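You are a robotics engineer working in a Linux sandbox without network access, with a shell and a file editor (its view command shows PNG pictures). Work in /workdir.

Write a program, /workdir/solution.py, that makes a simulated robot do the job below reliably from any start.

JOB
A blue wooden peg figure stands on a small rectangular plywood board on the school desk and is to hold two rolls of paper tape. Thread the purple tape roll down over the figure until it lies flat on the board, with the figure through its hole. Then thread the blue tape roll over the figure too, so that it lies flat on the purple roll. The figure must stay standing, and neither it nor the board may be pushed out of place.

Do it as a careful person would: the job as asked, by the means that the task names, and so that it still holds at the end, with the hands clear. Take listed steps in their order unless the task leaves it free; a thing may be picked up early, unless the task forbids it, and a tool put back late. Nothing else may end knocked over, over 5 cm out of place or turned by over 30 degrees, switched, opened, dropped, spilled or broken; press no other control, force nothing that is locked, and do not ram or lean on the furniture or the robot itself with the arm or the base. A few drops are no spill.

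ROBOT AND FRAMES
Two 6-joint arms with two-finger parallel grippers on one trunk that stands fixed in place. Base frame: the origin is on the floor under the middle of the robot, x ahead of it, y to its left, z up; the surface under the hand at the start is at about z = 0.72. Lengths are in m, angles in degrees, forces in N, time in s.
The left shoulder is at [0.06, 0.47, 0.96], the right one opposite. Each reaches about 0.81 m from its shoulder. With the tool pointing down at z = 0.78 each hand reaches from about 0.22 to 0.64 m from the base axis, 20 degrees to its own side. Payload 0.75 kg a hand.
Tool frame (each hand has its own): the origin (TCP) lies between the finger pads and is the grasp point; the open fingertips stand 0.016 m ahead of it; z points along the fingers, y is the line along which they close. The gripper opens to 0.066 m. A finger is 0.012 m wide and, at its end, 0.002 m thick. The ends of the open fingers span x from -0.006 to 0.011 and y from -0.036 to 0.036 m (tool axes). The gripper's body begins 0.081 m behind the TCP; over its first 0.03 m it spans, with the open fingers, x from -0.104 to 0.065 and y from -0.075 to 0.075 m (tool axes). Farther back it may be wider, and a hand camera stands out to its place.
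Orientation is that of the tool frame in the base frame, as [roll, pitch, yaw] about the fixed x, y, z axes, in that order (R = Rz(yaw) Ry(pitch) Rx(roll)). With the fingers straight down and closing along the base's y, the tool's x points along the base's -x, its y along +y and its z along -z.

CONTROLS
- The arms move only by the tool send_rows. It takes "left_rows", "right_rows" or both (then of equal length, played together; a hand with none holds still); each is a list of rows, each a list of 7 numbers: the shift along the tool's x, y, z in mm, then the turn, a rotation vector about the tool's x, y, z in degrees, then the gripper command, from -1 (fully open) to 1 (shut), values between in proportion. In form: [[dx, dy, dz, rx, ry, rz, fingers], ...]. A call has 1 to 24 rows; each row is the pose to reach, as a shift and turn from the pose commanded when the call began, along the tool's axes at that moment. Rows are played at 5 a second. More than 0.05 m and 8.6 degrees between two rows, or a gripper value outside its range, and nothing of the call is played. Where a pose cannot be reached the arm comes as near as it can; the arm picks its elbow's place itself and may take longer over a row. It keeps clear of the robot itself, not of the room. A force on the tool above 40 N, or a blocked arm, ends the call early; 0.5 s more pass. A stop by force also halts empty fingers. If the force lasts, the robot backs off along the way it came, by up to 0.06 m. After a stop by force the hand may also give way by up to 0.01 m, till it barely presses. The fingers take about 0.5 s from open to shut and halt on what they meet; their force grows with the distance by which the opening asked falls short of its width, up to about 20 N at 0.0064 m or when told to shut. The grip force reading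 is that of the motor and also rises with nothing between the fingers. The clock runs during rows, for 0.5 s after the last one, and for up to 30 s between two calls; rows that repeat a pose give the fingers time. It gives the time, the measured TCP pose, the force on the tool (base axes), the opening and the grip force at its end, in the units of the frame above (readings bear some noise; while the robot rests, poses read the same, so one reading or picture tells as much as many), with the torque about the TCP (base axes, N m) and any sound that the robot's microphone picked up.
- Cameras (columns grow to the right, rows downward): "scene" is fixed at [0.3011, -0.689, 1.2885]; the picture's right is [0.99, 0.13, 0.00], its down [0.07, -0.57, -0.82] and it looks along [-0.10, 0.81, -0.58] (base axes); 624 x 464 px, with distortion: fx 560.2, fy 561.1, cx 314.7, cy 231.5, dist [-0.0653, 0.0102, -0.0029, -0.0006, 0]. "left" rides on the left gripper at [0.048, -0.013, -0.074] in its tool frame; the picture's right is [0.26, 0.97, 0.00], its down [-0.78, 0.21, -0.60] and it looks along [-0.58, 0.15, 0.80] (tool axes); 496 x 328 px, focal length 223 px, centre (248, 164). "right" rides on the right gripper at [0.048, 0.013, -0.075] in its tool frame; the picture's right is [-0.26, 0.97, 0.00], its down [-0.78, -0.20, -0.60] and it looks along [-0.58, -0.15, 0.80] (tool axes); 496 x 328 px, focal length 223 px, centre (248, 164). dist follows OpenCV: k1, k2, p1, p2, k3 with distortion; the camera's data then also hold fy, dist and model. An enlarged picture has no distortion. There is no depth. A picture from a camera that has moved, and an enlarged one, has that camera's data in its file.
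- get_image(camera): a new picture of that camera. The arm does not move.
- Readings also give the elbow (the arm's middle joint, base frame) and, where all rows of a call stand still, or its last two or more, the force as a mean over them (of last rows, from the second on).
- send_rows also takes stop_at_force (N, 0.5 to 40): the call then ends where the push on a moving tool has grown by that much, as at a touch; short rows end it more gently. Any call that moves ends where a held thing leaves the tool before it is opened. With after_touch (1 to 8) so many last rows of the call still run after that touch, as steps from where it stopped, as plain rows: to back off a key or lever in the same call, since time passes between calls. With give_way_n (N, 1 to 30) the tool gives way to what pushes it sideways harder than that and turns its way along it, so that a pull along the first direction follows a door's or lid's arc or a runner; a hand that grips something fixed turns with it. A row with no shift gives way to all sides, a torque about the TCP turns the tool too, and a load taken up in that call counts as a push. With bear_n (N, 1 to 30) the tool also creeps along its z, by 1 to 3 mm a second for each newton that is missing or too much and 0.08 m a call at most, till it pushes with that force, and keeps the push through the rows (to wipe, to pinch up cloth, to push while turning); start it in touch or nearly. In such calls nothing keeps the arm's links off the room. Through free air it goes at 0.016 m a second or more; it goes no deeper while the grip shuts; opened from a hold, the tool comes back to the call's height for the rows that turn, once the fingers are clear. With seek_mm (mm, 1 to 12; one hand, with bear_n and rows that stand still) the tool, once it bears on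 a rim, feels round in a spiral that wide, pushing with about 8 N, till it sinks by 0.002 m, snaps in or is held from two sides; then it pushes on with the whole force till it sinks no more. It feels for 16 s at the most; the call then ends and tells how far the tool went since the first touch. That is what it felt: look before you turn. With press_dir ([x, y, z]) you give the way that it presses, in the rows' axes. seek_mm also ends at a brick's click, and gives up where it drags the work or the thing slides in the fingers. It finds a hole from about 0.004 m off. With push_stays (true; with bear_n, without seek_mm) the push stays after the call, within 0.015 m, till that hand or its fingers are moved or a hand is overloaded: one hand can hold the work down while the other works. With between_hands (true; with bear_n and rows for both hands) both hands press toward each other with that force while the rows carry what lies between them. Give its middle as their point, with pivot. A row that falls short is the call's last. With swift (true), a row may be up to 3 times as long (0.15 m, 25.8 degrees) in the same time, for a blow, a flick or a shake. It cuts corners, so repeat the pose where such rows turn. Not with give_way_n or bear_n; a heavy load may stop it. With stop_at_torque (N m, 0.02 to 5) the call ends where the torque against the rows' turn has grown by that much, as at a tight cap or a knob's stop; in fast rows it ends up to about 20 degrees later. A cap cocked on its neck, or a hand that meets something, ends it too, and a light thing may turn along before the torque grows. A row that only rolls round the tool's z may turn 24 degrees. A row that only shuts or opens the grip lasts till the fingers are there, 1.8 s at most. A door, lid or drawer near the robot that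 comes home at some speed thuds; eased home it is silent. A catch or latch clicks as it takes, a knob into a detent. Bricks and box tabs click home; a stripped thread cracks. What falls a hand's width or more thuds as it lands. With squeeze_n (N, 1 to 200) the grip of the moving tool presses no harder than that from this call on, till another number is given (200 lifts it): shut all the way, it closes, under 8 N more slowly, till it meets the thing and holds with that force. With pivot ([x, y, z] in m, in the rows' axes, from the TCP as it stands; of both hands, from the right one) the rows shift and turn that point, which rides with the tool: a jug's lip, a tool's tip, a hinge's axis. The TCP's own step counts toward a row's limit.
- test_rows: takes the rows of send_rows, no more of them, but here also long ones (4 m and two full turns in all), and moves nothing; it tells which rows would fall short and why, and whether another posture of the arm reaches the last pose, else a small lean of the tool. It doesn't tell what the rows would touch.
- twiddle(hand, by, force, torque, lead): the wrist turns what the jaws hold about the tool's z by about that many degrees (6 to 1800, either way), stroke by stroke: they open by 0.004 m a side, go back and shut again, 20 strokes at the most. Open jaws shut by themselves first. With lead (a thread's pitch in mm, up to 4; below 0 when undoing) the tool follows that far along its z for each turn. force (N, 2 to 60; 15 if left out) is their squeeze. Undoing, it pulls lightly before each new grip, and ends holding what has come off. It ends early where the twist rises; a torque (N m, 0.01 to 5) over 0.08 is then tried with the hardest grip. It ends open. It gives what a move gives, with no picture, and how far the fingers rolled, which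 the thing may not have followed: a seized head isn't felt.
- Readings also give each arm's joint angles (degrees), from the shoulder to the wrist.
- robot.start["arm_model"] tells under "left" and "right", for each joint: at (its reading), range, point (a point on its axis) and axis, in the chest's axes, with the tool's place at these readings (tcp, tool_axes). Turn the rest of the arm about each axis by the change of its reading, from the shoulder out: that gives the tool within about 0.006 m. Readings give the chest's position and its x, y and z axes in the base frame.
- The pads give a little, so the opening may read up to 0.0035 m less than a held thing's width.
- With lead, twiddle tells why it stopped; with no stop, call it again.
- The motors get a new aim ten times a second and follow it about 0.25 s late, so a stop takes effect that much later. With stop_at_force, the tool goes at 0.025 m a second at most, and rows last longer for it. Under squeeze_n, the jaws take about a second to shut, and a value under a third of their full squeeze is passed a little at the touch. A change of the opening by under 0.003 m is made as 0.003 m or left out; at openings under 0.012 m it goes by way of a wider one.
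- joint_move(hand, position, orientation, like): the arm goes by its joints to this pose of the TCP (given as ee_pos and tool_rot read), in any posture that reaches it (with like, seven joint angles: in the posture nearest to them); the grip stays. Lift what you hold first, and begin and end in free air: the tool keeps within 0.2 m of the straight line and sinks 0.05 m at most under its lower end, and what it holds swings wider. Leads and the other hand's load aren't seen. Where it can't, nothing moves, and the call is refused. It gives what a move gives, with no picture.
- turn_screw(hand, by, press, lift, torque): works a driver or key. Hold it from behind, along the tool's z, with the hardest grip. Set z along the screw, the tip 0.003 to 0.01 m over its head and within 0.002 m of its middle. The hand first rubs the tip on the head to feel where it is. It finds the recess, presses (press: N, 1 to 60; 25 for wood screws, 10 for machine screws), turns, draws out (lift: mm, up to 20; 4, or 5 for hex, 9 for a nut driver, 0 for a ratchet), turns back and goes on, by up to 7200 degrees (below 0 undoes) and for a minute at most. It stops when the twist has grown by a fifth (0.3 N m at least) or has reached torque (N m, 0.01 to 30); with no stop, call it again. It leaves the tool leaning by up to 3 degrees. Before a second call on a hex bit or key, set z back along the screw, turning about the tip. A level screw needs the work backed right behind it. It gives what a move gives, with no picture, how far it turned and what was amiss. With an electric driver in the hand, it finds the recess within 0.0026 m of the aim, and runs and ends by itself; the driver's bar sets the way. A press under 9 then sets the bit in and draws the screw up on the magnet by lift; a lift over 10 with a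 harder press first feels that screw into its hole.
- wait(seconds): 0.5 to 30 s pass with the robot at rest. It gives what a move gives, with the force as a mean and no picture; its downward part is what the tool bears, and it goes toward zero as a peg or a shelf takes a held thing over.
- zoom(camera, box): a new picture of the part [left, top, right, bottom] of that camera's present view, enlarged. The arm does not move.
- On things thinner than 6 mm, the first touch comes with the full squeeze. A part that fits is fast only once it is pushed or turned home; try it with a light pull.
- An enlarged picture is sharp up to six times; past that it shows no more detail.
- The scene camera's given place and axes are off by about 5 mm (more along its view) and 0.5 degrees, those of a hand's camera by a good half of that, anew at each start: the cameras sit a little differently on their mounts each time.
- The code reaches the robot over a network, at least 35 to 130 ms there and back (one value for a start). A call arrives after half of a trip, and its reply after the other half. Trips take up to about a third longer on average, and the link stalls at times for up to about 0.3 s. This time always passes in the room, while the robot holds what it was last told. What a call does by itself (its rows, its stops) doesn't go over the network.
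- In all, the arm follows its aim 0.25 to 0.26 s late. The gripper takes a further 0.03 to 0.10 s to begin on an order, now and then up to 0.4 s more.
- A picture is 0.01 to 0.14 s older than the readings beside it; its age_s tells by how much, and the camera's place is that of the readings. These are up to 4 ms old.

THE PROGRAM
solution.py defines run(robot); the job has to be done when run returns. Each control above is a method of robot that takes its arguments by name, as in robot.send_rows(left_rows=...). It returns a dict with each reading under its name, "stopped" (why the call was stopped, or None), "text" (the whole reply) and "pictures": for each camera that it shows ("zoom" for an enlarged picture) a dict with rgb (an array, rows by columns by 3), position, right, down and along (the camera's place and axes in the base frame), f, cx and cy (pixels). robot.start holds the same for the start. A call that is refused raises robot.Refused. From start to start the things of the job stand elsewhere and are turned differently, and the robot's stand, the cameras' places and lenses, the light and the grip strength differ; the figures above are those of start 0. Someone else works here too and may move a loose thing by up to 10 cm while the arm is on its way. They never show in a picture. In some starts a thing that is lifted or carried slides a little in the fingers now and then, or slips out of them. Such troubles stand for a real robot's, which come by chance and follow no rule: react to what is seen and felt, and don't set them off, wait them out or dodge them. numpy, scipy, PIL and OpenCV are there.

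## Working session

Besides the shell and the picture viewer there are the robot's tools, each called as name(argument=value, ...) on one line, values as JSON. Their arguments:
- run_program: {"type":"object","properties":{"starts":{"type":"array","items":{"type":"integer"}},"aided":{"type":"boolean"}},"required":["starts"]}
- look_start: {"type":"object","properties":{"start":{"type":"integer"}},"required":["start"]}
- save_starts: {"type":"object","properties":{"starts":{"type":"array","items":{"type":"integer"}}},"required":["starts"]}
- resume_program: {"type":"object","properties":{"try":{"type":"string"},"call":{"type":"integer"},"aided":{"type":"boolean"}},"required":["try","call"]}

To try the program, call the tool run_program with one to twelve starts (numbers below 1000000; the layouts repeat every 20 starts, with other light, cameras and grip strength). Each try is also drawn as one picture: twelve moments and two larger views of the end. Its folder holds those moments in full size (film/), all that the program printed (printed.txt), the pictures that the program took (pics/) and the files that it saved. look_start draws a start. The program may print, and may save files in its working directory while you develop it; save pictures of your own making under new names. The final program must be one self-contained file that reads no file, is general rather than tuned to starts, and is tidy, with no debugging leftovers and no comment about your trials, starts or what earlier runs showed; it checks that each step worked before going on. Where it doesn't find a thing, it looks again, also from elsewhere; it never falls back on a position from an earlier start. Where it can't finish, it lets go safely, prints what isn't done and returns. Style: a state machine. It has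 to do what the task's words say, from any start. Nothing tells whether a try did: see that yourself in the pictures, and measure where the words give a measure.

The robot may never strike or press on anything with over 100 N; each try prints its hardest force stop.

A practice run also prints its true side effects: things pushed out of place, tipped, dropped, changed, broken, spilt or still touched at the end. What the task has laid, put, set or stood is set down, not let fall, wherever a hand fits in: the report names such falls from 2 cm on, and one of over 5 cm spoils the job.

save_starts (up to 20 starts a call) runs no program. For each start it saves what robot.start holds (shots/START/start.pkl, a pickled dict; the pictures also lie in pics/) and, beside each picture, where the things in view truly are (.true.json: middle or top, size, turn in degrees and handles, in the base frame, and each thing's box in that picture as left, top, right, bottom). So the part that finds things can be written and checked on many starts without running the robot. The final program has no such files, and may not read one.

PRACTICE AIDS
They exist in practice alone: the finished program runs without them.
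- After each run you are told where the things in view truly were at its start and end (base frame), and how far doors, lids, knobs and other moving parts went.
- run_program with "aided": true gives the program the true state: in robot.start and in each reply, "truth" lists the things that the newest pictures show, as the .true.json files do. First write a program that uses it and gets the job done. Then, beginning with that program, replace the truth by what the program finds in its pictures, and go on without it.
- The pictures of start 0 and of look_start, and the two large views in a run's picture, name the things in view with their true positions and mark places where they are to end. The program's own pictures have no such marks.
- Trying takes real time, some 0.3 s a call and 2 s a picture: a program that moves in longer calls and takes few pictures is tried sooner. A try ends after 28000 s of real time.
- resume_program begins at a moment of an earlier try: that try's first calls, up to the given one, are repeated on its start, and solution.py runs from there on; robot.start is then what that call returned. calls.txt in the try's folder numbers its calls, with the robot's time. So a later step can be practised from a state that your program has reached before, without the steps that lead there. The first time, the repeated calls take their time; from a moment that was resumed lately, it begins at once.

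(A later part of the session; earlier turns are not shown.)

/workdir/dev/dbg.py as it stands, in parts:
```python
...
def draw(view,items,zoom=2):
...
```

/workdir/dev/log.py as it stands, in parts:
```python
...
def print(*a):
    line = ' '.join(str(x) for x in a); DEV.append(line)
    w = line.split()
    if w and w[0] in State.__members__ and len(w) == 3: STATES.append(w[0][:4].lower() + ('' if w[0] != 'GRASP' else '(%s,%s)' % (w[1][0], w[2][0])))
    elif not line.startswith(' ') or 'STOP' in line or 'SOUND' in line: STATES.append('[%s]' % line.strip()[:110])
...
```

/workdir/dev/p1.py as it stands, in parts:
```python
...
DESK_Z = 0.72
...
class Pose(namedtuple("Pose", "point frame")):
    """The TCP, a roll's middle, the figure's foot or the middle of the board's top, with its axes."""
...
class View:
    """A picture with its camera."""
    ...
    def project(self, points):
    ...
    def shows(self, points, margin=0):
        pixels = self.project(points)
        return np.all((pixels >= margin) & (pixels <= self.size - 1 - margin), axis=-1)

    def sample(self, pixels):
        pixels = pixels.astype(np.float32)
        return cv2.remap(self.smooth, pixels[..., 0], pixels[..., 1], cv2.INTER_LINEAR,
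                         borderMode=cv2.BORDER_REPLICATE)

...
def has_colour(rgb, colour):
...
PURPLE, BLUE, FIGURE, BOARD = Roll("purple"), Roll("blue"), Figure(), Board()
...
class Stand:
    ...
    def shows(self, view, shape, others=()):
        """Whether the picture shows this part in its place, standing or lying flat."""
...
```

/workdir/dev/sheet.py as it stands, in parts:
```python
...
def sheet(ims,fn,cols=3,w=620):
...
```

```bash
cd /workdir; cat dev/sheet.py dev/dbg.py; for s in 2 10; do echo == $s; grep -v '^      move' runs/008_start$s/dev.txt | cut -c1-220 | head -34; done
```

```text
import sys,pickle,cv2,numpy as np
def sheet(ims,fn,cols=3,w=620):
    out=[]
    for t,im in ims:
        im=cv2.resize(im,(w,int(w*im.shape[0]/im.shape[1])),interpolation=cv2.INTER_AREA if im.shape[1]>w else cv2.INTER_CUBIC).copy()
        cv2.putText(im,t,(5,20),0,0.6,(0,255,0),2); out.append(im)
    h=max(i.shape[0] for i in out)
    out=[np.pad(i,((0,h-i.shape[0]),(0,0),(0,0))) for i in out]
    while len(out)%cols: out.append(np.zeros_like(out[0]))
    cv2.imwrite(fn,np.vstack([np.hstack(out[i:i+cols]) for i in range(0,len(out),cols)])[...,::-1])
if __name__=='__main__':
    log=pickle.load(open(sys.argv[1]+'/log.pkl','rb'))
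    ims=[(l['tag'],l['pic']['rgb']) for l in log if l['kind']=='pic']
    a=int(sys.argv[2]) if len(sys.argv)>2 else 0
    print(len(ims))
    sheet(ims[a:a+9],'pics/s.png')
import sys; sys.path.insert(0,'dev')
from sheet import sheet
def draw(view,items,zoom=2):
    import cv2,numpy as np
    from p1 import hidden
    im=cv2.resize(view.rgb,None,fx=zoom,fy=zoom,interpolation=cv2.INTER_CUBIC)
    for shape,pose in items:
        for o in shape.outlines(view,pose):
            if not len(o.points): continue
            h=hidden(view,o.points,shape,pose,-0.0007)
            for s2,p2 in items:
                if s2 is not shape: h|=hidden(view,o.points,s2,p2,0.001)
            for (u,v),n in zip(view.project(o.points)[~h],o.normals[~h]):
                a=((u+.5)*zoom-.5,(v+.5)*zoom-.5)
                cv2.circle(im,(int(a[0]*16),int(a[1]*16)),20,(0,255,0),-1,cv2.LINE_AA,4)
    return im
== 2
SURVEY purple right
CHOOSE_HAND purple right
APPROACH purple right
   costs 0/10:0.30 15/10:0.53 -15/10:0.18 30/10:0.70 -30/10:0.22 45/10:0.81 -45/10:0.34 60/10:0.86 -60/10:0.41 75/10:0.81 -75/10:0.48 90/10:0.67 -90/10:0.67
GRASP purple right
   grasp 0.045 miss [ 4.1 -0.2 48.3] axis [-3.4 -2.2] z 0.3 shift [ 3.0  2.5 -1.8]
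   grasp 0.018 miss [ 4.6 -2.9 17.8] axis [-3.0 -2.7] z 1.5 shift [ 3.0  2.5 -1.8]
   grasp 0.0 miss [ 2.5 -0.6  0.2] axis [-2.5 -3.0] z 1.5 shift [ 3.0  2.5 -1.8]
AIM purple right
SET_ASIDE purple right
CHOOSE_HAND purple right
SURVEY purple right
CHOOSE_HAND purple right
APPROACH purple right
   costs 0/10:0.23 15/10:0.45 -15/10:0.16 30/10:0.63 -30/10:0.26 45/10:0.76 -45/10:0.37 60/10:0.79 -60/10:0.46 75/10:0.74 -75/10:0.46 90/10:0.61 -90/10:0.61
GRASP purple right
   grasp 0.045 miss [ 4.7 -2.0 46.5] axis [-3.5 -2.1] z 0.6 shift [ 3.3  2.5 -1.9]
   grasp 0.018 miss [ 6.4 -3.6 16.9] axis [-3.0 -2.7] z 1.5 shift [ 3.3  2.5 -1.9]
   grasp 0.0 miss [ 3.3 -2.0 -0.3] axis [-2.4 -3.0] z 1.6 shift [ 3.3  2.5 -1.9]
   grasp 0.0 miss [ 1.6 -0.4  0.9] axis [-2.4 -3.0] z 1.6 shift [ 3.3  2.5 -1.9]
AIM purple right
   shows blue True 0.75 71 0.59 [ 0.3  0.2  0.4] 0.6
THREAD purple right
   thread 50 [-25.9 -34.2 139.5] room 128.3 tilt [ 2.9 -3.1] hold 3.6 up [-4.6 -1.2] figoff [ 0.1 -0.1] ERR [ 3.0 -0.7 -1.5] true tilt 5 fig [0.41, -0.11, 0.758] 0
AIM purple right
   shows blue True 0.42 43 0.0 [ 0.1 -0.3 -1.8] 0.3
   shows blue True 0.35 40 0.25 [-0.0  0.1  0.5] 0.1
   shows blue True 0.71 67 0.61 [ 0.6 -0.9  0.1] 1.5
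THREAD purple right
   thread 59 [-25.8 -34.4 140.3] room 129.0 tilt [ 2.8 -3.6] hold 3.6 up [-4.8 -1.3] figoff [ 0.3 -0.3] ERR [ 2.4 -0.3 -0.7] true tilt 5 fig [0.41, -0.11, 0.758] 0
AIM purple right
   shows blue True 0.4 44 0.0 [ 0.1 -0.3 -1.8] 0.3
   shows blue True 0.36 41 0.24 [-0.0  0.0  0.2] 0.0
   shows blue True 0.68 65 0.58 [ 0.3 -0.4  0.1] 0.7
== 10
SURVEY purple right
CHOOSE_HAND purple right
APPROACH purple right
   costs 0/22:0.17 15/22:0.25 -15/22:0.22 30/22:0.45 -30/22:0.32 45/22:0.61 -45/22:0.42 60/22:0.62 -60/22:0.49 75/22:0.61 -75/22:0.55 90/22:0.63 -90/22:0.63
GRASP purple right
   grasp 0.045 miss [ 1.9 -0.6 44.7] axis [-0.6 -1.9] z 1.3 shift [-0.5  1.9  0.4]
   grasp 0.018 miss [-0.5  2.8 20.0] axis [-0.6 -1.7] z 1.2 shift [-0.6  1.9  0.3]
   grasp 0.0 miss [-0.8  2.0  0.0] axis [-0.5 -1.7] z 1.2 shift [-0.6  1.9  0.3]
AIM purple right
SET_ASIDE purple right
CHOOSE_HAND purple right
SURVEY purple right
CHOOSE_HAND purple right
APPROACH purple right
   costs 0/24:0.19 15/24:0.28 -15/24:0.23 30/24:0.44 -30/24:0.32 45/24:0.59 -45/24:0.42 60/24:0.63 -60/24:0.50 75/24:0.61 -75/24:0.56 90/24:0.62 -90/24:0.62
GRASP purple right
   grasp 0.045 miss [ 2.0 -0.7 45.3] axis [-0.6 -1.8] z 1.6 shift [-0.6  1.9  0.2]
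   grasp 0.018 miss [  0.0   1.4  19.0] axis [-0.5 -1.7] z 1.5 shift [-0.7  1.9  0.2]
   grasp 0.0 miss [-0.4  2.4 -0.3] axis [-0.6 -1.6] z 1.7 shift [-0.7  1.9  0.2]
AIM purple right
SET_ASIDE purple right
CHOOSE_HAND purple right
SURVEY purple right
CHOOSE_HAND purple right
APPROACH purple right
   costs 0/24:0.19 15/24:0.28 -15/24:0.25 30/24:0.47 -30/24:0.34 45/24:0.62 -45/24:0.43 60/24:0.64 -60/24:0.50 75/24:0.63 -75/24:0.56 90/24:0.65 -90/24:0.65
GRASP purple right
   grasp 0.045 miss [  0.7   0.8  44.7] axis [-0.5 -1.8] z 1.7 shift [-0.5  2.0  0.1]
   grasp 0.018 miss [-1.0  2.6 17.3] axis [-0.5 -1.7] z 1.5 shift [-0.5  2.0  0.1]
   grasp 0.0 miss [ 0.9  2.1  0.6] axis [-0.5 -1.7] z 1.7 shift [-0.5  2.0  0.1]
AIM purple right
SET_ASIDE purple right
CHOOSE_HAND purple right
SURVEY purple right
```

```bash
cd /workdir; python dev/sheet.py runs/008_start10 4; cp pics/s.png pics/s10.png; python dev/sheet.py runs/008_start2 4
```

```text
112
80
```

View /workdir/pics/s10.png

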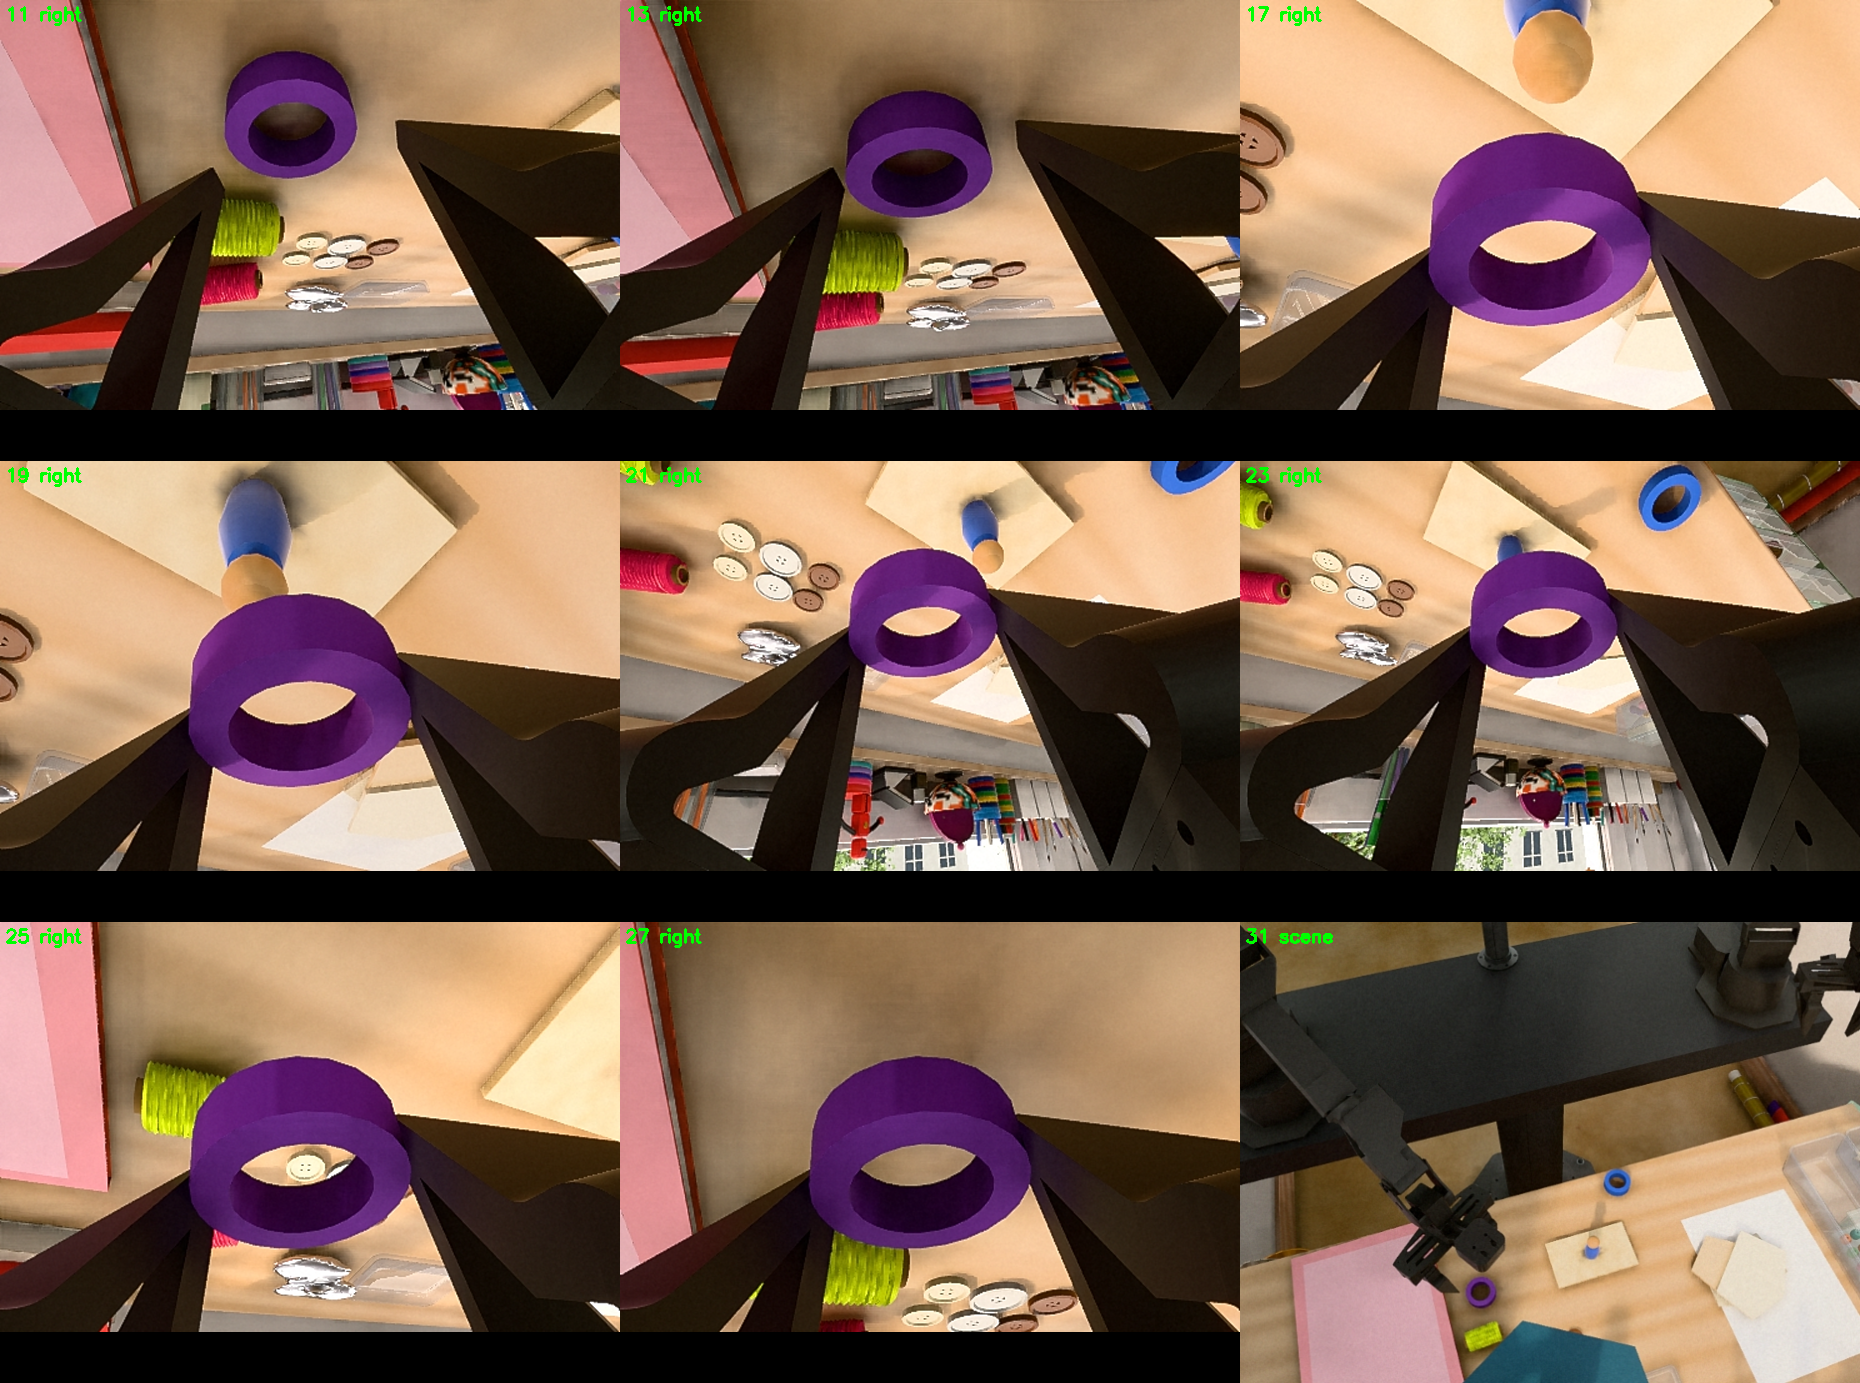

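View /workdir/pics/s.png

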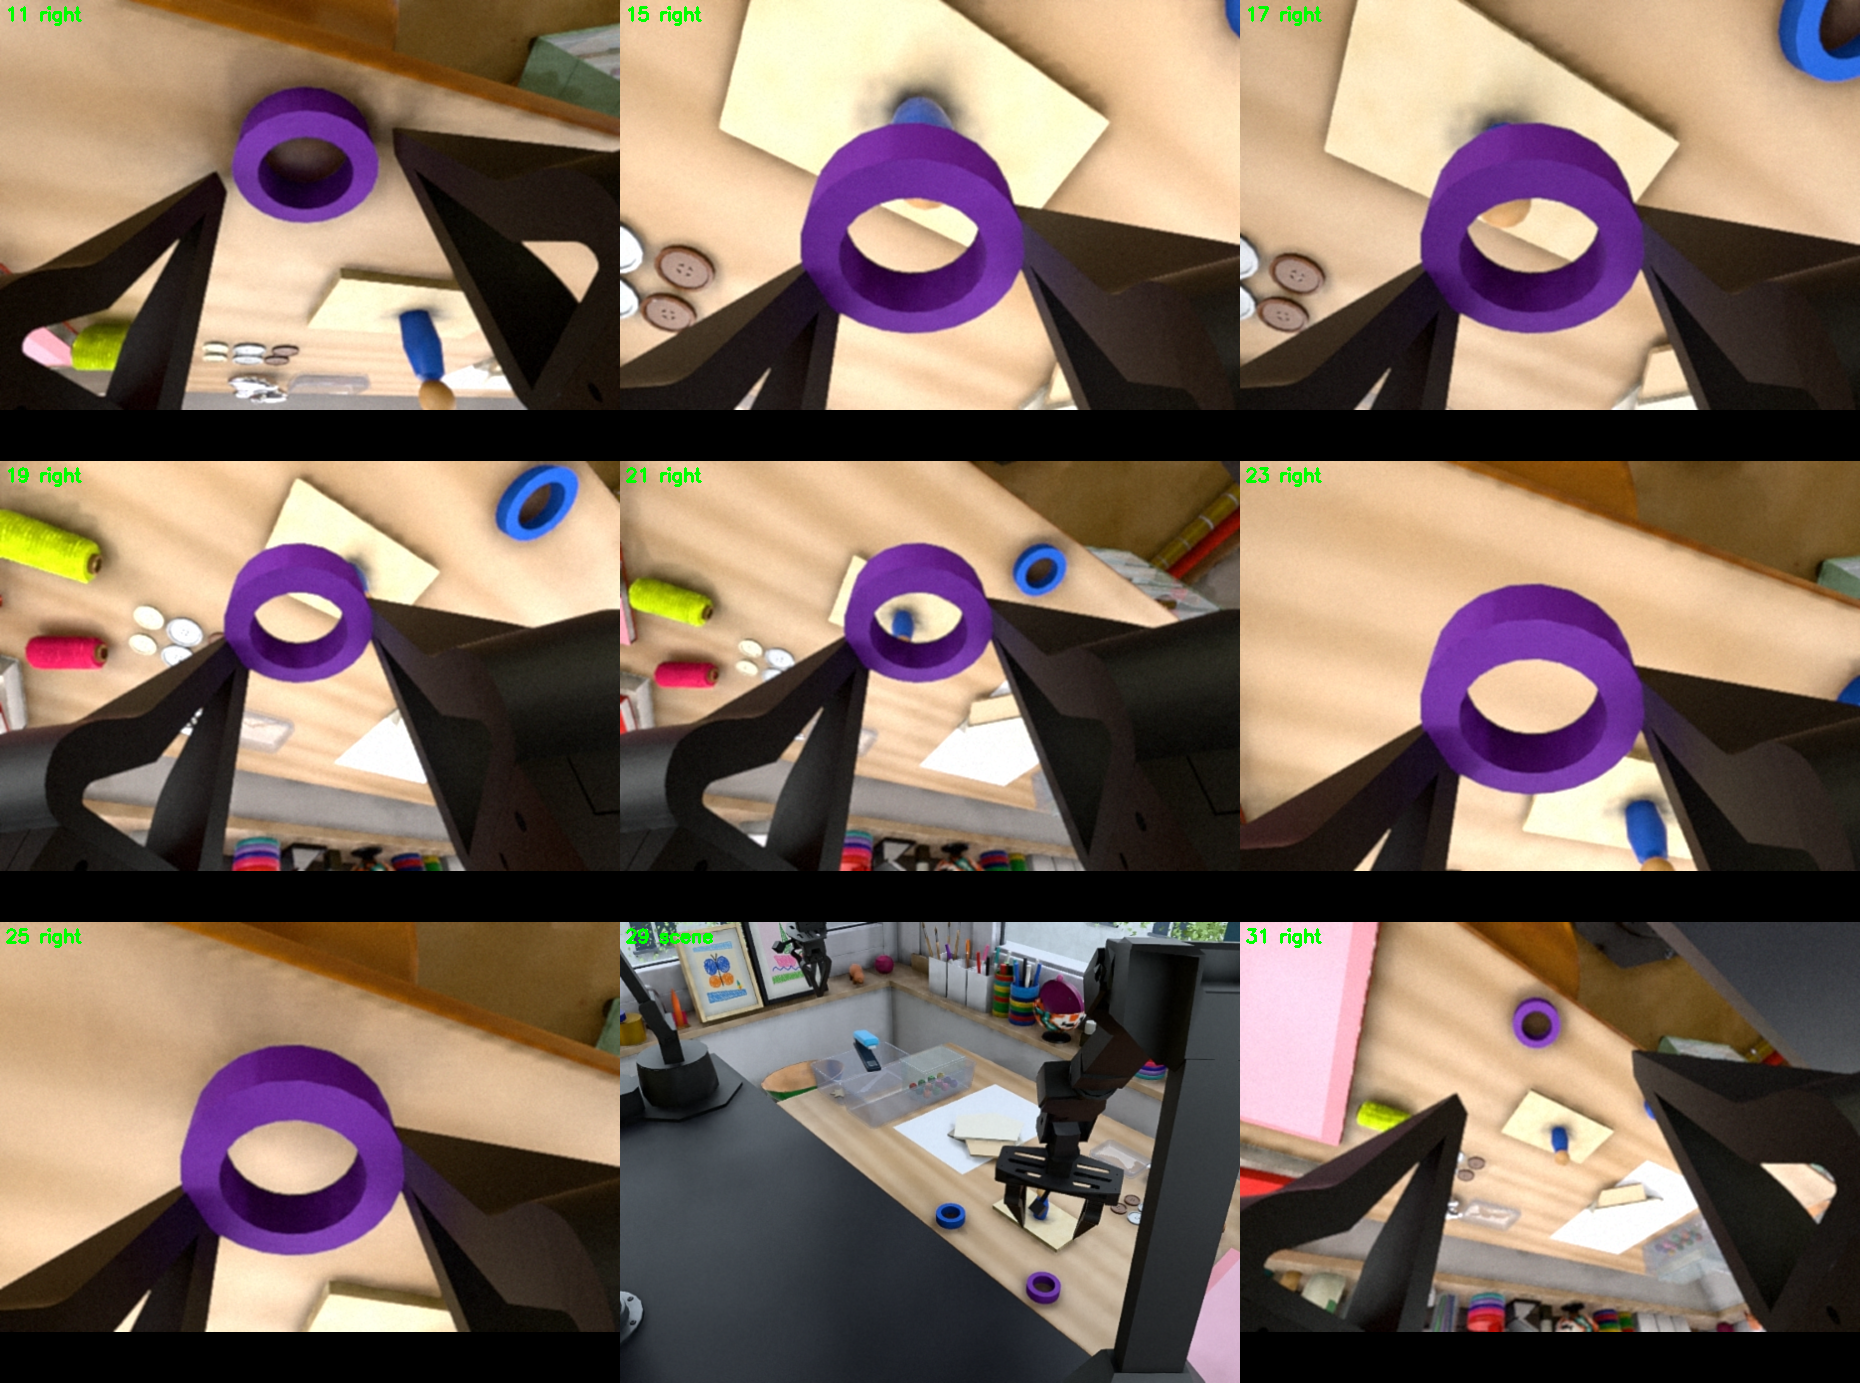

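```bash
cd /workdir; grep -v '^      move' runs/008_start8/dev.txt | cut -c1-200 | grep -v costs | sed -n '7,62p'; python - <<'E'
import pickle
log=pickle.load(open('runs/008_start8/log.pkl','rb'))
print([l['tag'] for l in log][:50])
E
```

```text
   grasp 0.0 miss [ 0.8  2.1  0.8] axis [ 0.9 -2.5] z -1.6 shift [ 2.6 -0.3 -2.5]
AIM purple right
   shows blue True 0.92 135 0.72 [-0.1 -0.1 -1.0] 1.4
THREAD purple right
   thread 20 [-62.1 -37.1 143.1] room 132.4 tilt [ 2.4  1.7] hold 3.9 up [-0.6 -2.6] figoff [-0.4  0.2] ERR [-2.7  2.2  4.1] true tilt 3 fig [0.51, -0.01, 0.758] 0
AIM purple right
   shows blue True 0.29 33 0.82 [ 0.1 -0.4 -1.2] 0.5
   shows blue True 0.49 63 0.67 [ 1.4  0.2  2.2] 2.9
THREAD purple right
   thread 27 [-14.3   8.8 113.0] room 102.0 tilt [ 2.2  2.2] hold 4.0 up [-0.1 -2.6] figoff [-0.4  0.2] ERR [-1.0  0.7  3.0] true tilt 3 fig [0.51, -0.01, 0.758] 0
   thread 29 [-0.4  0.6 84.8] room 74.0 tilt [ 0.2 -0.2] hold 4.4 up [-0.0 -2.7] figoff [-0.4  0.2] ERR [-1.8  0.6  2.8] true tilt 0 fig [0.51, -0.01, 0.758] 0
   thread 31 [-2.1  1.4 65.3] room 54.8 tilt [-0.1 -0.3] hold 4.0 up [ 0.0 -2.4] figoff [-0.4  0.2] ERR [-3.5  0.0  3.3] true tilt 0 fig [0.51, -0.01, 0.758] 0
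   thread 33 [-0.8 -0.7 53.0] room 42.3 tilt [-0.3 -0.4] hold 4.1 up [ 0.0 -2.2] figoff [-0.4  0.2] ERR [-5.0 -0.7  3.0] true tilt 0 fig [0.51, -0.01, 0.758] 0
   thread 35 [-0.8  1.0 40.9] room 30.4 tilt [-0.2 -0.2] hold 4.1 up [ 0.2 -2.1] figoff [-0.4  0.2] ERR [-5.1 -0.3  2.9] true tilt 0 fig [0.51, -0.01, 0.758] 0
   thread 37 [  0.3   0.8  28.6] room 17.8 tilt [-0.5 -0.2] hold 4.3 up [ 0.3 -2.0] figoff [-0.4  0.2] ERR [-1.8  0.1  2.6] true tilt 0 fig [0.512, -0.007, 0.758] 0
   thread 39 [  0.5   0.5  17.5] room 6.7 tilt [-0.5 -0.2] hold 4.3 up [ 0.3 -2.0] figoff [-0.4  0.2] ERR [-0.9  0.5  2.5] true tilt 0 fig [0.513, -0.006, 0.758] 0
   thread 41 [  0.4   1.2  10.5] room -0.2 tilt [-0.3 -0.1] hold 4.3 up [ 0.3 -2.3] figoff [-0.4  0.2] ERR [-0.3  0.5  2.5] true tilt 0 fig [0.513, -0.006, 0.758] 0
RELEASE purple right
INSPECT purple right
   shows blue True 0.89 105 0.63 [-0.4  0.4  0.3] 0.0
   shows purple False 0.99 144 0.8 [-0.9  0.9  2.0] 3.1
   parts {('plywood', False): array([ 0.0,  0.0,  0.0]), ('blue', True): array([-0.4,  0.1,  0.0]), ('purple', False): array([-0.2,  0.3,  7.5])}
CHOOSE_HAND blue right
APPROACH blue left
GRASP blue left
   grasp 0.045 miss [-3.6 -5.0 43.7] axis [ 1.5 -1.1] z -2.2 shift [ 2.3  3.3 -0.6]
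   grasp 0.018 miss [  0.4   0.3  18.3] axis [ 1.5 -1.0] z -1.6 shift [ 2.3  3.3 -0.6]
   grasp 0.0 miss [ 0.6 -0.9 -0.1] axis [ 1.6 -1.1] z -1.6 shift [ 2.3  3.3 -0.6]
SET_ASIDE blue left
CHOOSE_HAND blue left
APPROACH blue right
GRASP blue right
   grasp 0.045 miss [  6.9   0.0  46.6] axis [ 0.2 -2.8] z 0.8 shift [ 2.6 -0.3 -2.4]
   grasp 0.018 miss [-0.0  0.3 17.7] axis [ 0.6 -2.7] z 0.8 shift [ 2.6 -0.3 -2.4]
   grasp 0.0 miss [ 0.2  0.7  1.1] axis [ 0.8 -2.7] z 0.9 shift [ 2.6 -0.3 -2.4]
AIM blue right
   shows blue True 0.86 84 0.9 [-0.9 -0.2 -0.6] 1.4
THREAD blue right
   thread 79 [-7.0 -9.2 96.4] room 70.0 tilt [-1.9  2.2] hold 4.0 up [ 2.9 -0.4] figoff [-0.4  0.0] ERR [-3.9  0.7 -0.6] true tilt 2 fig [0.513, -0.006, 0.758] 0
   thread 81 [  0.9   1.8  86.4] room 60.9 tilt [ 0.2 -0.3] hold 4.3 up [ 2.9 -0.1] figoff [-0.4 -0.1] ERR [-2.0  0.5 -0.6] true tilt 4 fig [0.513, -0.006, 0.758] 0
   thread 83 [ 0.8 -0.3 65.8] room 40.9 tilt [ 0.7 -0.4] hold 3.4 up [ 2.2 -0.3] figoff [-0.4 -0.1] ERR [ 0.1  0.4  0.8] true tilt 4 fig [0.513, -0.006, 0.758] 0
   thread 85 [ 0.6 -0.3 55.4] room 29.9 tilt [ 1.9 -0.9] hold 4.0 up [ 1.3 -0.6] figoff [-0.4 -0.1] ERR [ 0.6 -0.3  1.4] true tilt 4 fig [0.513, -0.006, 0.758] 0
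   thread 87 [-0.3  1.9 40.8] room 14.8 tilt [ 2.2 -1.4] hold 4.1 up [ 0.7 -0.9] figoff [-0.4 -0.1] ERR [ 1.1  0.4  1.8] true tilt 4 fig [0.513, -0.006, 0.758] 0
   thread 89 [  1.9   0.3  33.6] room 8.6 tilt [ 0.3  0.2] hold 4.0 up [ 0.5 -1.2] figoff [-0.4 -0.1] ERR [ 1.2 -0.4  1.6] true tilt 2 fig [0.513, -0.006, 0.758] 0
   thread 91 [-0.5  0.5 30.1] room 5.1 tilt [ 0.6  0.2] hold 3.8 up [ 0.5 -1.2] figoff [-0.4 -0.1] ERR [ 0.9  0.5  2.1] true tilt 2 fig [0.513, -0.006, 0.758] 0
   thread 93 [-0.7  0.9 25.1] room -0.2 tilt [ 0.6  0.2] hold 4.2 up [ 0.5 -1.4] figoff [-0.4 -0.1] ERR [ 0.7  0.9  2.1] true tilt 2 fig [0.513, -0.006, 0.758] 0
RELEASE blue right
INSPECT blue right
   shows blue True 0.85 84 0.0 [ 0.4 -0.8 -0.8] 0.6
   shows blue True 0.33 32 0.0 [ 1.1  0.1  1.8] 0.5
SURVEY blue right
CHOOSE_HAND blue right
APPROACH blue right
SURVEY blue right
CHOOSE_HAND blue right
APPROACH blue right
['1 scene', '4 right', '7 right', '9 right', '11 right', '15 right', '18 right', '20 right', '22 right', '25 right', '27 right', '29 right', '31 right', '33 right', '35 right', '37 right', '39 right', '41 right', '46 right', '49 left', '52 left', '54 left', '56 left', '60 left', '62 left', '68 right', '71 right', '73 right', '75 right', '79 right', '81 right', '83 right', '85 right', '87 right', '89 right', '91 right', '93 right', '98 right', '100 right', '101 scene', '103 right', '105 right', '109 scene', '112 right', '114 right', '117 left', '119 left', '122 right', '124 right', '126 right']
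```

```bash
cd /workdir; cat > dev/show.py <<'E'
"""python dev/show.py runs/X call call ... : pictures with the logged fits"""
import sys,pickle; sys.path.insert(0,'dev')
import numpy as np
from p1 import *
from dbg import draw
from sheet import sheet
log=pickle.load(open(sys.argv[1]+'/log.pkl','rb'))
ims=[]
for l in log:
    if str(l['call']) in sys.argv[2:]:
        v=View(l['pic']); v.origin=l.get('origin',v.origin)
        items=[({'Roll':{'purple':PURPLE,'blue':BLUE}.get(c),'Figure':FIGURE,'Board':BOARD}[k],Pose(*p)) for c,k,p in l.get('shapes',[])]
        ims.append((l['tag'],draw(v,items,zoom=620/v.size[0])))
sheet(ims,'pics/s.png')
E
python dev/show.py runs/008_start8 15 18 20 25 27 29 33 98 100
```

```text
(no output)
```

View /workdir/pics/s.png

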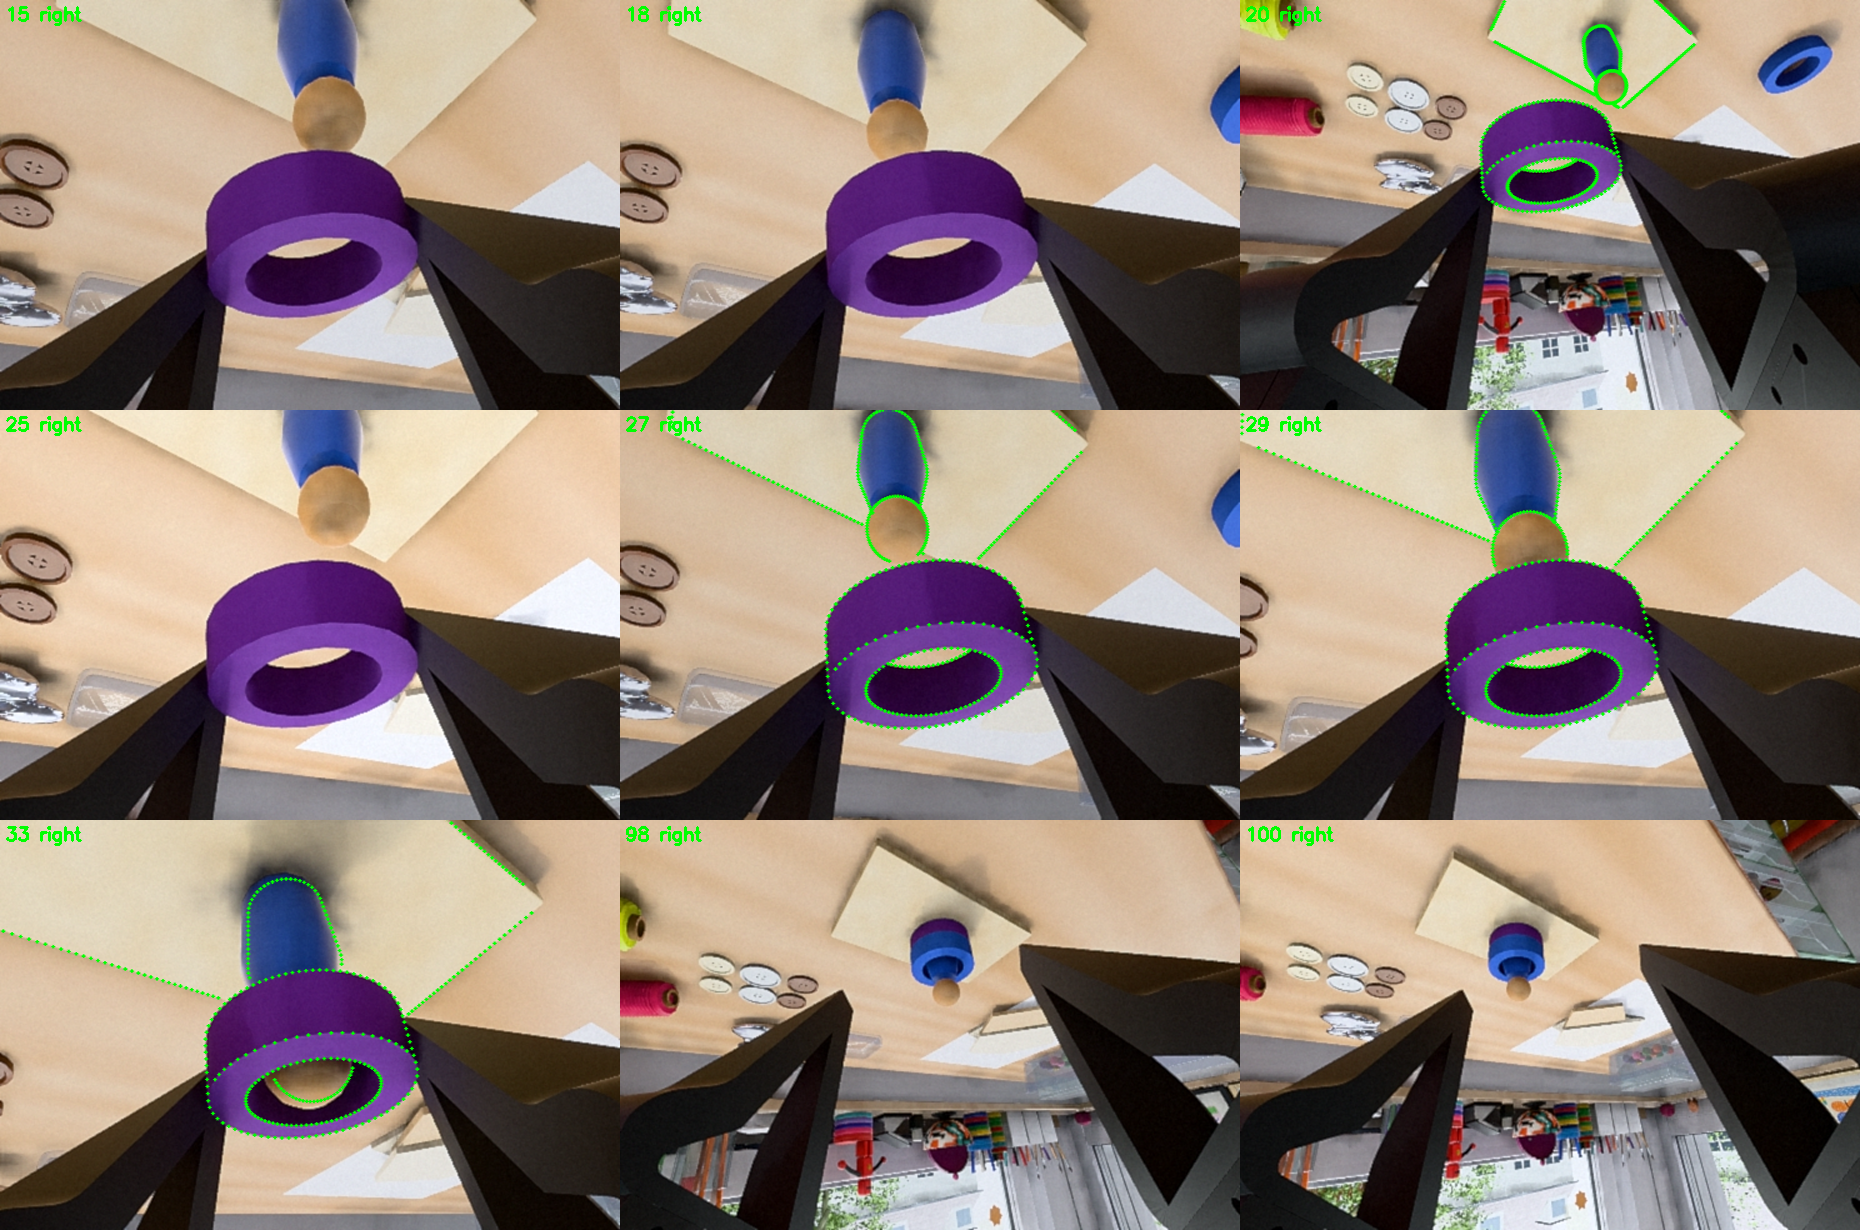

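```bash
cd /workdir; cat > dev/t6.py <<'E'
import sys,pickle; sys.path.insert(0,'dev')
import numpy as np
from p1 import *
from sheet import sheet
np.set_printoptions(linewidth=250)
ims=[]
for run,call,row in [('008_start8',33,120),('008_start8',15,50),('008_start10',19,50)]:
    log=pickle.load(open('runs/%s/log.pkl'%run,'rb'))
    l=[l for l in log if l['call']==call][0]; v=View(l['pic']); print(run,call,v.size)
    k=v.size[0]/620
    r=v.smooth[int(row*k)].astype(int); idx=np.where(r[:,2]>r[:,0])[0]; idx=idx[(idx>200*k)&(idx<400*k)]
    seg=r[idx[0]-8:idx[-1]+9:3]
    print(seg.T)
    m=has_colour(v.smooth,'blue'); s=v.smooth; m2=(s[...,2]-s[...,0]>0.1*s[...,2]+4)&(s[...,1]>s[...,0]-0.05*s[...,2])
    im=v.rgb.copy(); im[m2]=(0,255,255); im[m]=(0,0,255); ims.append((run,im))
sheet(ims,'pics/s.png')
E
python dev/t6.py
```

```text
008_start8 33 [496 328]
[[220 218 213 111  78  60  56  50  47  45  41  39  36  35  34  34  26  26  22  25  25  25  27  33  47  66  88 117 195 195]
 [207 205 202 115  91  79  76  73  71  70  69  68  66  67  67  66  57  57  51  54  54  53  52  53  60  72  92 114 183 181]
 [178 176 182 148 144 137 139 137 137 137 137 136 135 139 138 137 125 122 114 117 117 117 114 112 112 115 121 125 160 153]]
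008_start8 15 [496 328]
[[217 214 207 144 104  85  72  62  57  54  50  46  44  42  39  34  32  30  33  39  50  63  90 130 196 199 193]
 [204 201 197 144 112  98  88  82  79  79  78  75  74  73  68  63  60  57  60  61  67  75  93 126 185 186 180]
 [175 173 181 171 157 151 147 146 146 149 151 150 148 147 141 134 130 125 125 125 125 125 131 147 176 158 153]]
008_start10 19 [496 328]
[[230 216 192 126 102  90  83  78  75  72  70  67  66  64  63  61  61  65  80 111  89 108]
 [198 185 169 122 106  96  90  87  84  82  79  76  74  71  70  68  68  69  79 101  76  93]
 [153 141 149 154 147 138 134 132 129 126 123 120 115 110 111 110 108 104 105 104  59  74]]
```

View /workdir/pics/s.png

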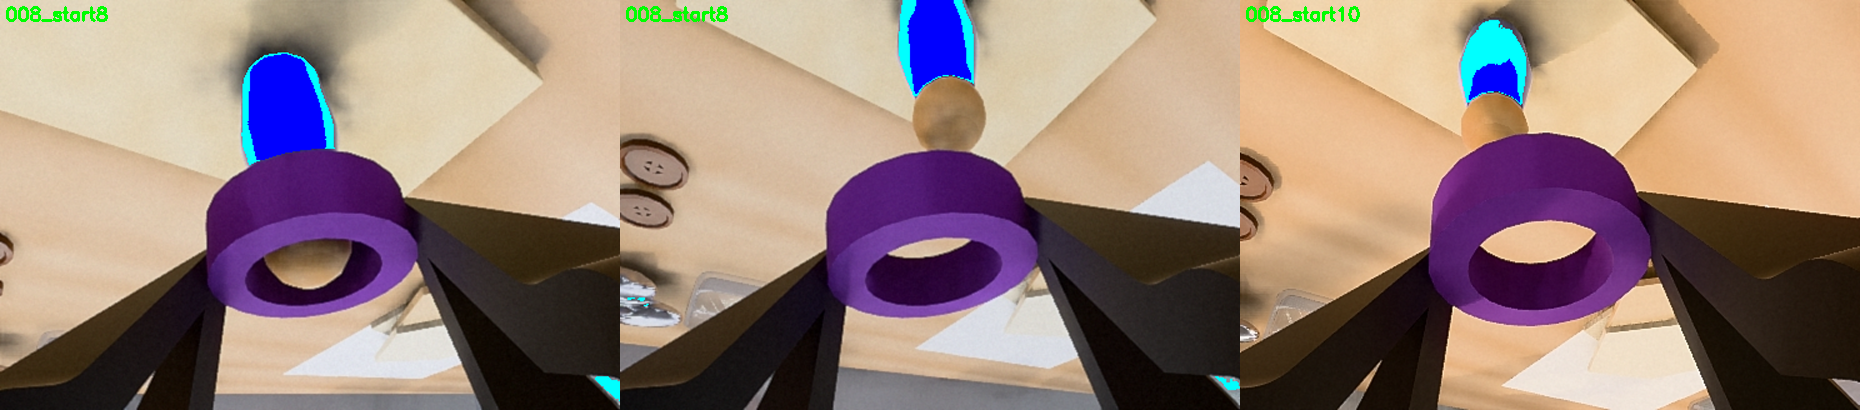

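```bash
cd /workdir; cat > dev/t6.py <<'E'
import sys,pickle,json,glob; sys.path.insert(0,'dev')
import numpy as np
from p1 import *
np.set_printoptions(linewidth=250,precision=2,suppress=True)
G=np.array([(x,y,DESK_Z) for x in np.arange(0.34,0.56,0.005) for y in np.arange(-0.26,0.16,0.005)])
def med(v):
    c=v.sample(v.project(G[v.shows(G)])[None])[0] if v.shows(G).any() else np.zeros((0,3))
    c=c[c[:,0]>80]
    return (np.median(c[:,1:]/c[:,:1],0),len(c)) if len(c) else (None,0)
for s in range(20):
    st=pickle.load(open('shots/%d/start.pkl'%s,'rb'))
    print(s,[(k,)+med(View(p)) for k,p in st['pictures'].items()])
for r in sorted(glob.glob('runs/008_*')):
    log=pickle.load(open(r+'/log.pkl','rb'))
    a=[med(View(l['pic'])) for l in log[1:20] if 'right' in l['tag']]
    print(r,np.array([m[1] if n else 0 for m,n in a]))
E
python dev/t6.py | sed 's/array//g; s/, dtype=float32//g'
```

```text
0 [('scene', ([0.83, 0.66]), 3365), ('right', ([0.83, 0.64]), 2051), ('left', ([0.84, 0.69]), 2679)]
1 [('scene', ([0.87, 0.74]), 3616), ('right', ([0.83, 0.67]), 3254), ('left', ([0.84, 0.68]), 2911)]
2 [('scene', ([0.91, 0.79]), 3716), ('right', ([0.84, 0.67]), 2123), ('left', ([0.85, 0.69]), 2984)]
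3 [('scene', ([0.91, 0.82]), 3615), ('right', ([0.89, 0.76]), 1514), ('left', ([0.92, 0.81]), 2969)]
4 [('scene', ([0.83, 0.67]), 3209), ('right', ([0.83, 0.69]), 1255), ('left', ([0.88, 0.73]), 2676)]
5 [('scene', ([0.79, 0.6 ]), 3325), ('right', ([0.78, 0.59]), 2294), ('left', ([0.79, 0.62]), 2663)]
6 [('scene', ([0.81, 0.63]), 3663), ('right', ([0.78, 0.58]), 3114), ('left', ([0.82, 0.64]), 2777)]
7 [('scene', ([0.8 , 0.63]), 3356), ('right', ([0.81, 0.67]), 2705), ('left', ([0.88, 0.74]), 2838)]
8 [('scene', ([0.83, 0.63]), 3575), ('right', ([0.85, 0.7 ]), 2911), ('left', ([0.97, 0.79]), 2313)]
9 [('scene', ([0.91, 0.76]), 3508), ('right', ([0.88, 0.75]), 2847), ('left', ([0.92, 0.79]), 2793)]
10 [('scene', ([0.8 , 0.59]), 3613), ('right', ([0.79, 0.57]), 2866), ('left', ([0.82, 0.62]), 2785)]
11 [('scene', ([0.84, 0.66]), 3545), ('right', ([0.85, 0.67]), 3072), ('left', ([0.87, 0.7 ]), 1839)]
12 [('scene', ([0.8 , 0.59]), 2836), ('right', ([0.83, 0.64]), 2591), ('left', ([0.81, 0.64]), 2820)]
13 [('scene', ([0.85, 0.72]), 3626), ('right', ([0.84, 0.66]), 1032), ('left', ([0.84, 0.67]), 2887)]
14 [('scene', ([0.89, 0.79]), 3557), ('right', ([0.79, 0.63]), 2976), ('left', ([0.84, 0.7 ]), 2407)]
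15 [('scene', ([0.82, 0.65]), 3588), ('right', ([0.81, 0.63]), 2147), ('left', ([0.85, 0.68]), 2847)]
16 [('scene', ([0.85, 0.72]), 3595), ('right', ([0.83, 0.69]), 1661), ('left', ([0.89, 0.76]), 2995)]
17 [('scene', ([0.83, 0.71]), 3341), ('right', ([0.82, 0.67]), 1788), ('left', ([0.84, 0.7 ]), 2986)]
18 [('scene', ([0.82, 0.65]), 3487), ('right', ([0.81, 0.66]), 2683), ('left', ([0.83, 0.69]), 3009)]
19 [('scene', ([0.82, 0.64]), 2959), ('right', ([0.8 , 0.61]), 1371), ('left', ([0.82, 0.65]), 2767)]
runs/008_start10 [0.6  0.59 0.6  0.62 0.63 0.63 0.65 0.63 0.62 0.6  0.61 0.58 0.6  0.59 0.61 0.62 0.63]
runs/008_start2 [0.71 0.74 0.78 0.78 0.73 0.71 0.73 0.71 0.8  0.76 0.7  0.72 0.74 0.75 0.76 0.76 0.71 0.74]
runs/008_start3 [0.8  0.77 0.79 0.79 0.8  0.8  0.81 0.81 0.81 0.81 0.81 0.81 0.81 0.81 0.82 0.78 0.8  0.81 0.81]
runs/008_start5 [0.62 0.63 0.64 0.64 0.63 0.63 0.64 0.62 0.63 0.63 0.62 0.63 0.6 ]
runs/008_start6 [0.61 0.62 0.64 0.64 0.62 0.62 0.6  0.62 0.63 0.63 0.62 0.62 0.63 0.65 0.59]
runs/008_start7 [0.72 0.74 0.71 0.73 0.75 0.76 0.72 0.77 0.77 0.77 0.77 0.77 0.77 0.77 0.77 0.77 0.7 ]
runs/008_start8 [0.72 0.73 0.74 0.75 0.73 0.73 0.75 0.73 0.72 0.73 0.74 0.78 0.78 0.79 0.79 0.79 0.8  0.74]
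runs/008_start9 [0.77 0.79 0.79 0.8  0.79 0.8  0.79 0.79 0.8  0.8  0.8  0.8  0.77 0.8  0.8  0.82 0.83 0.84]
```

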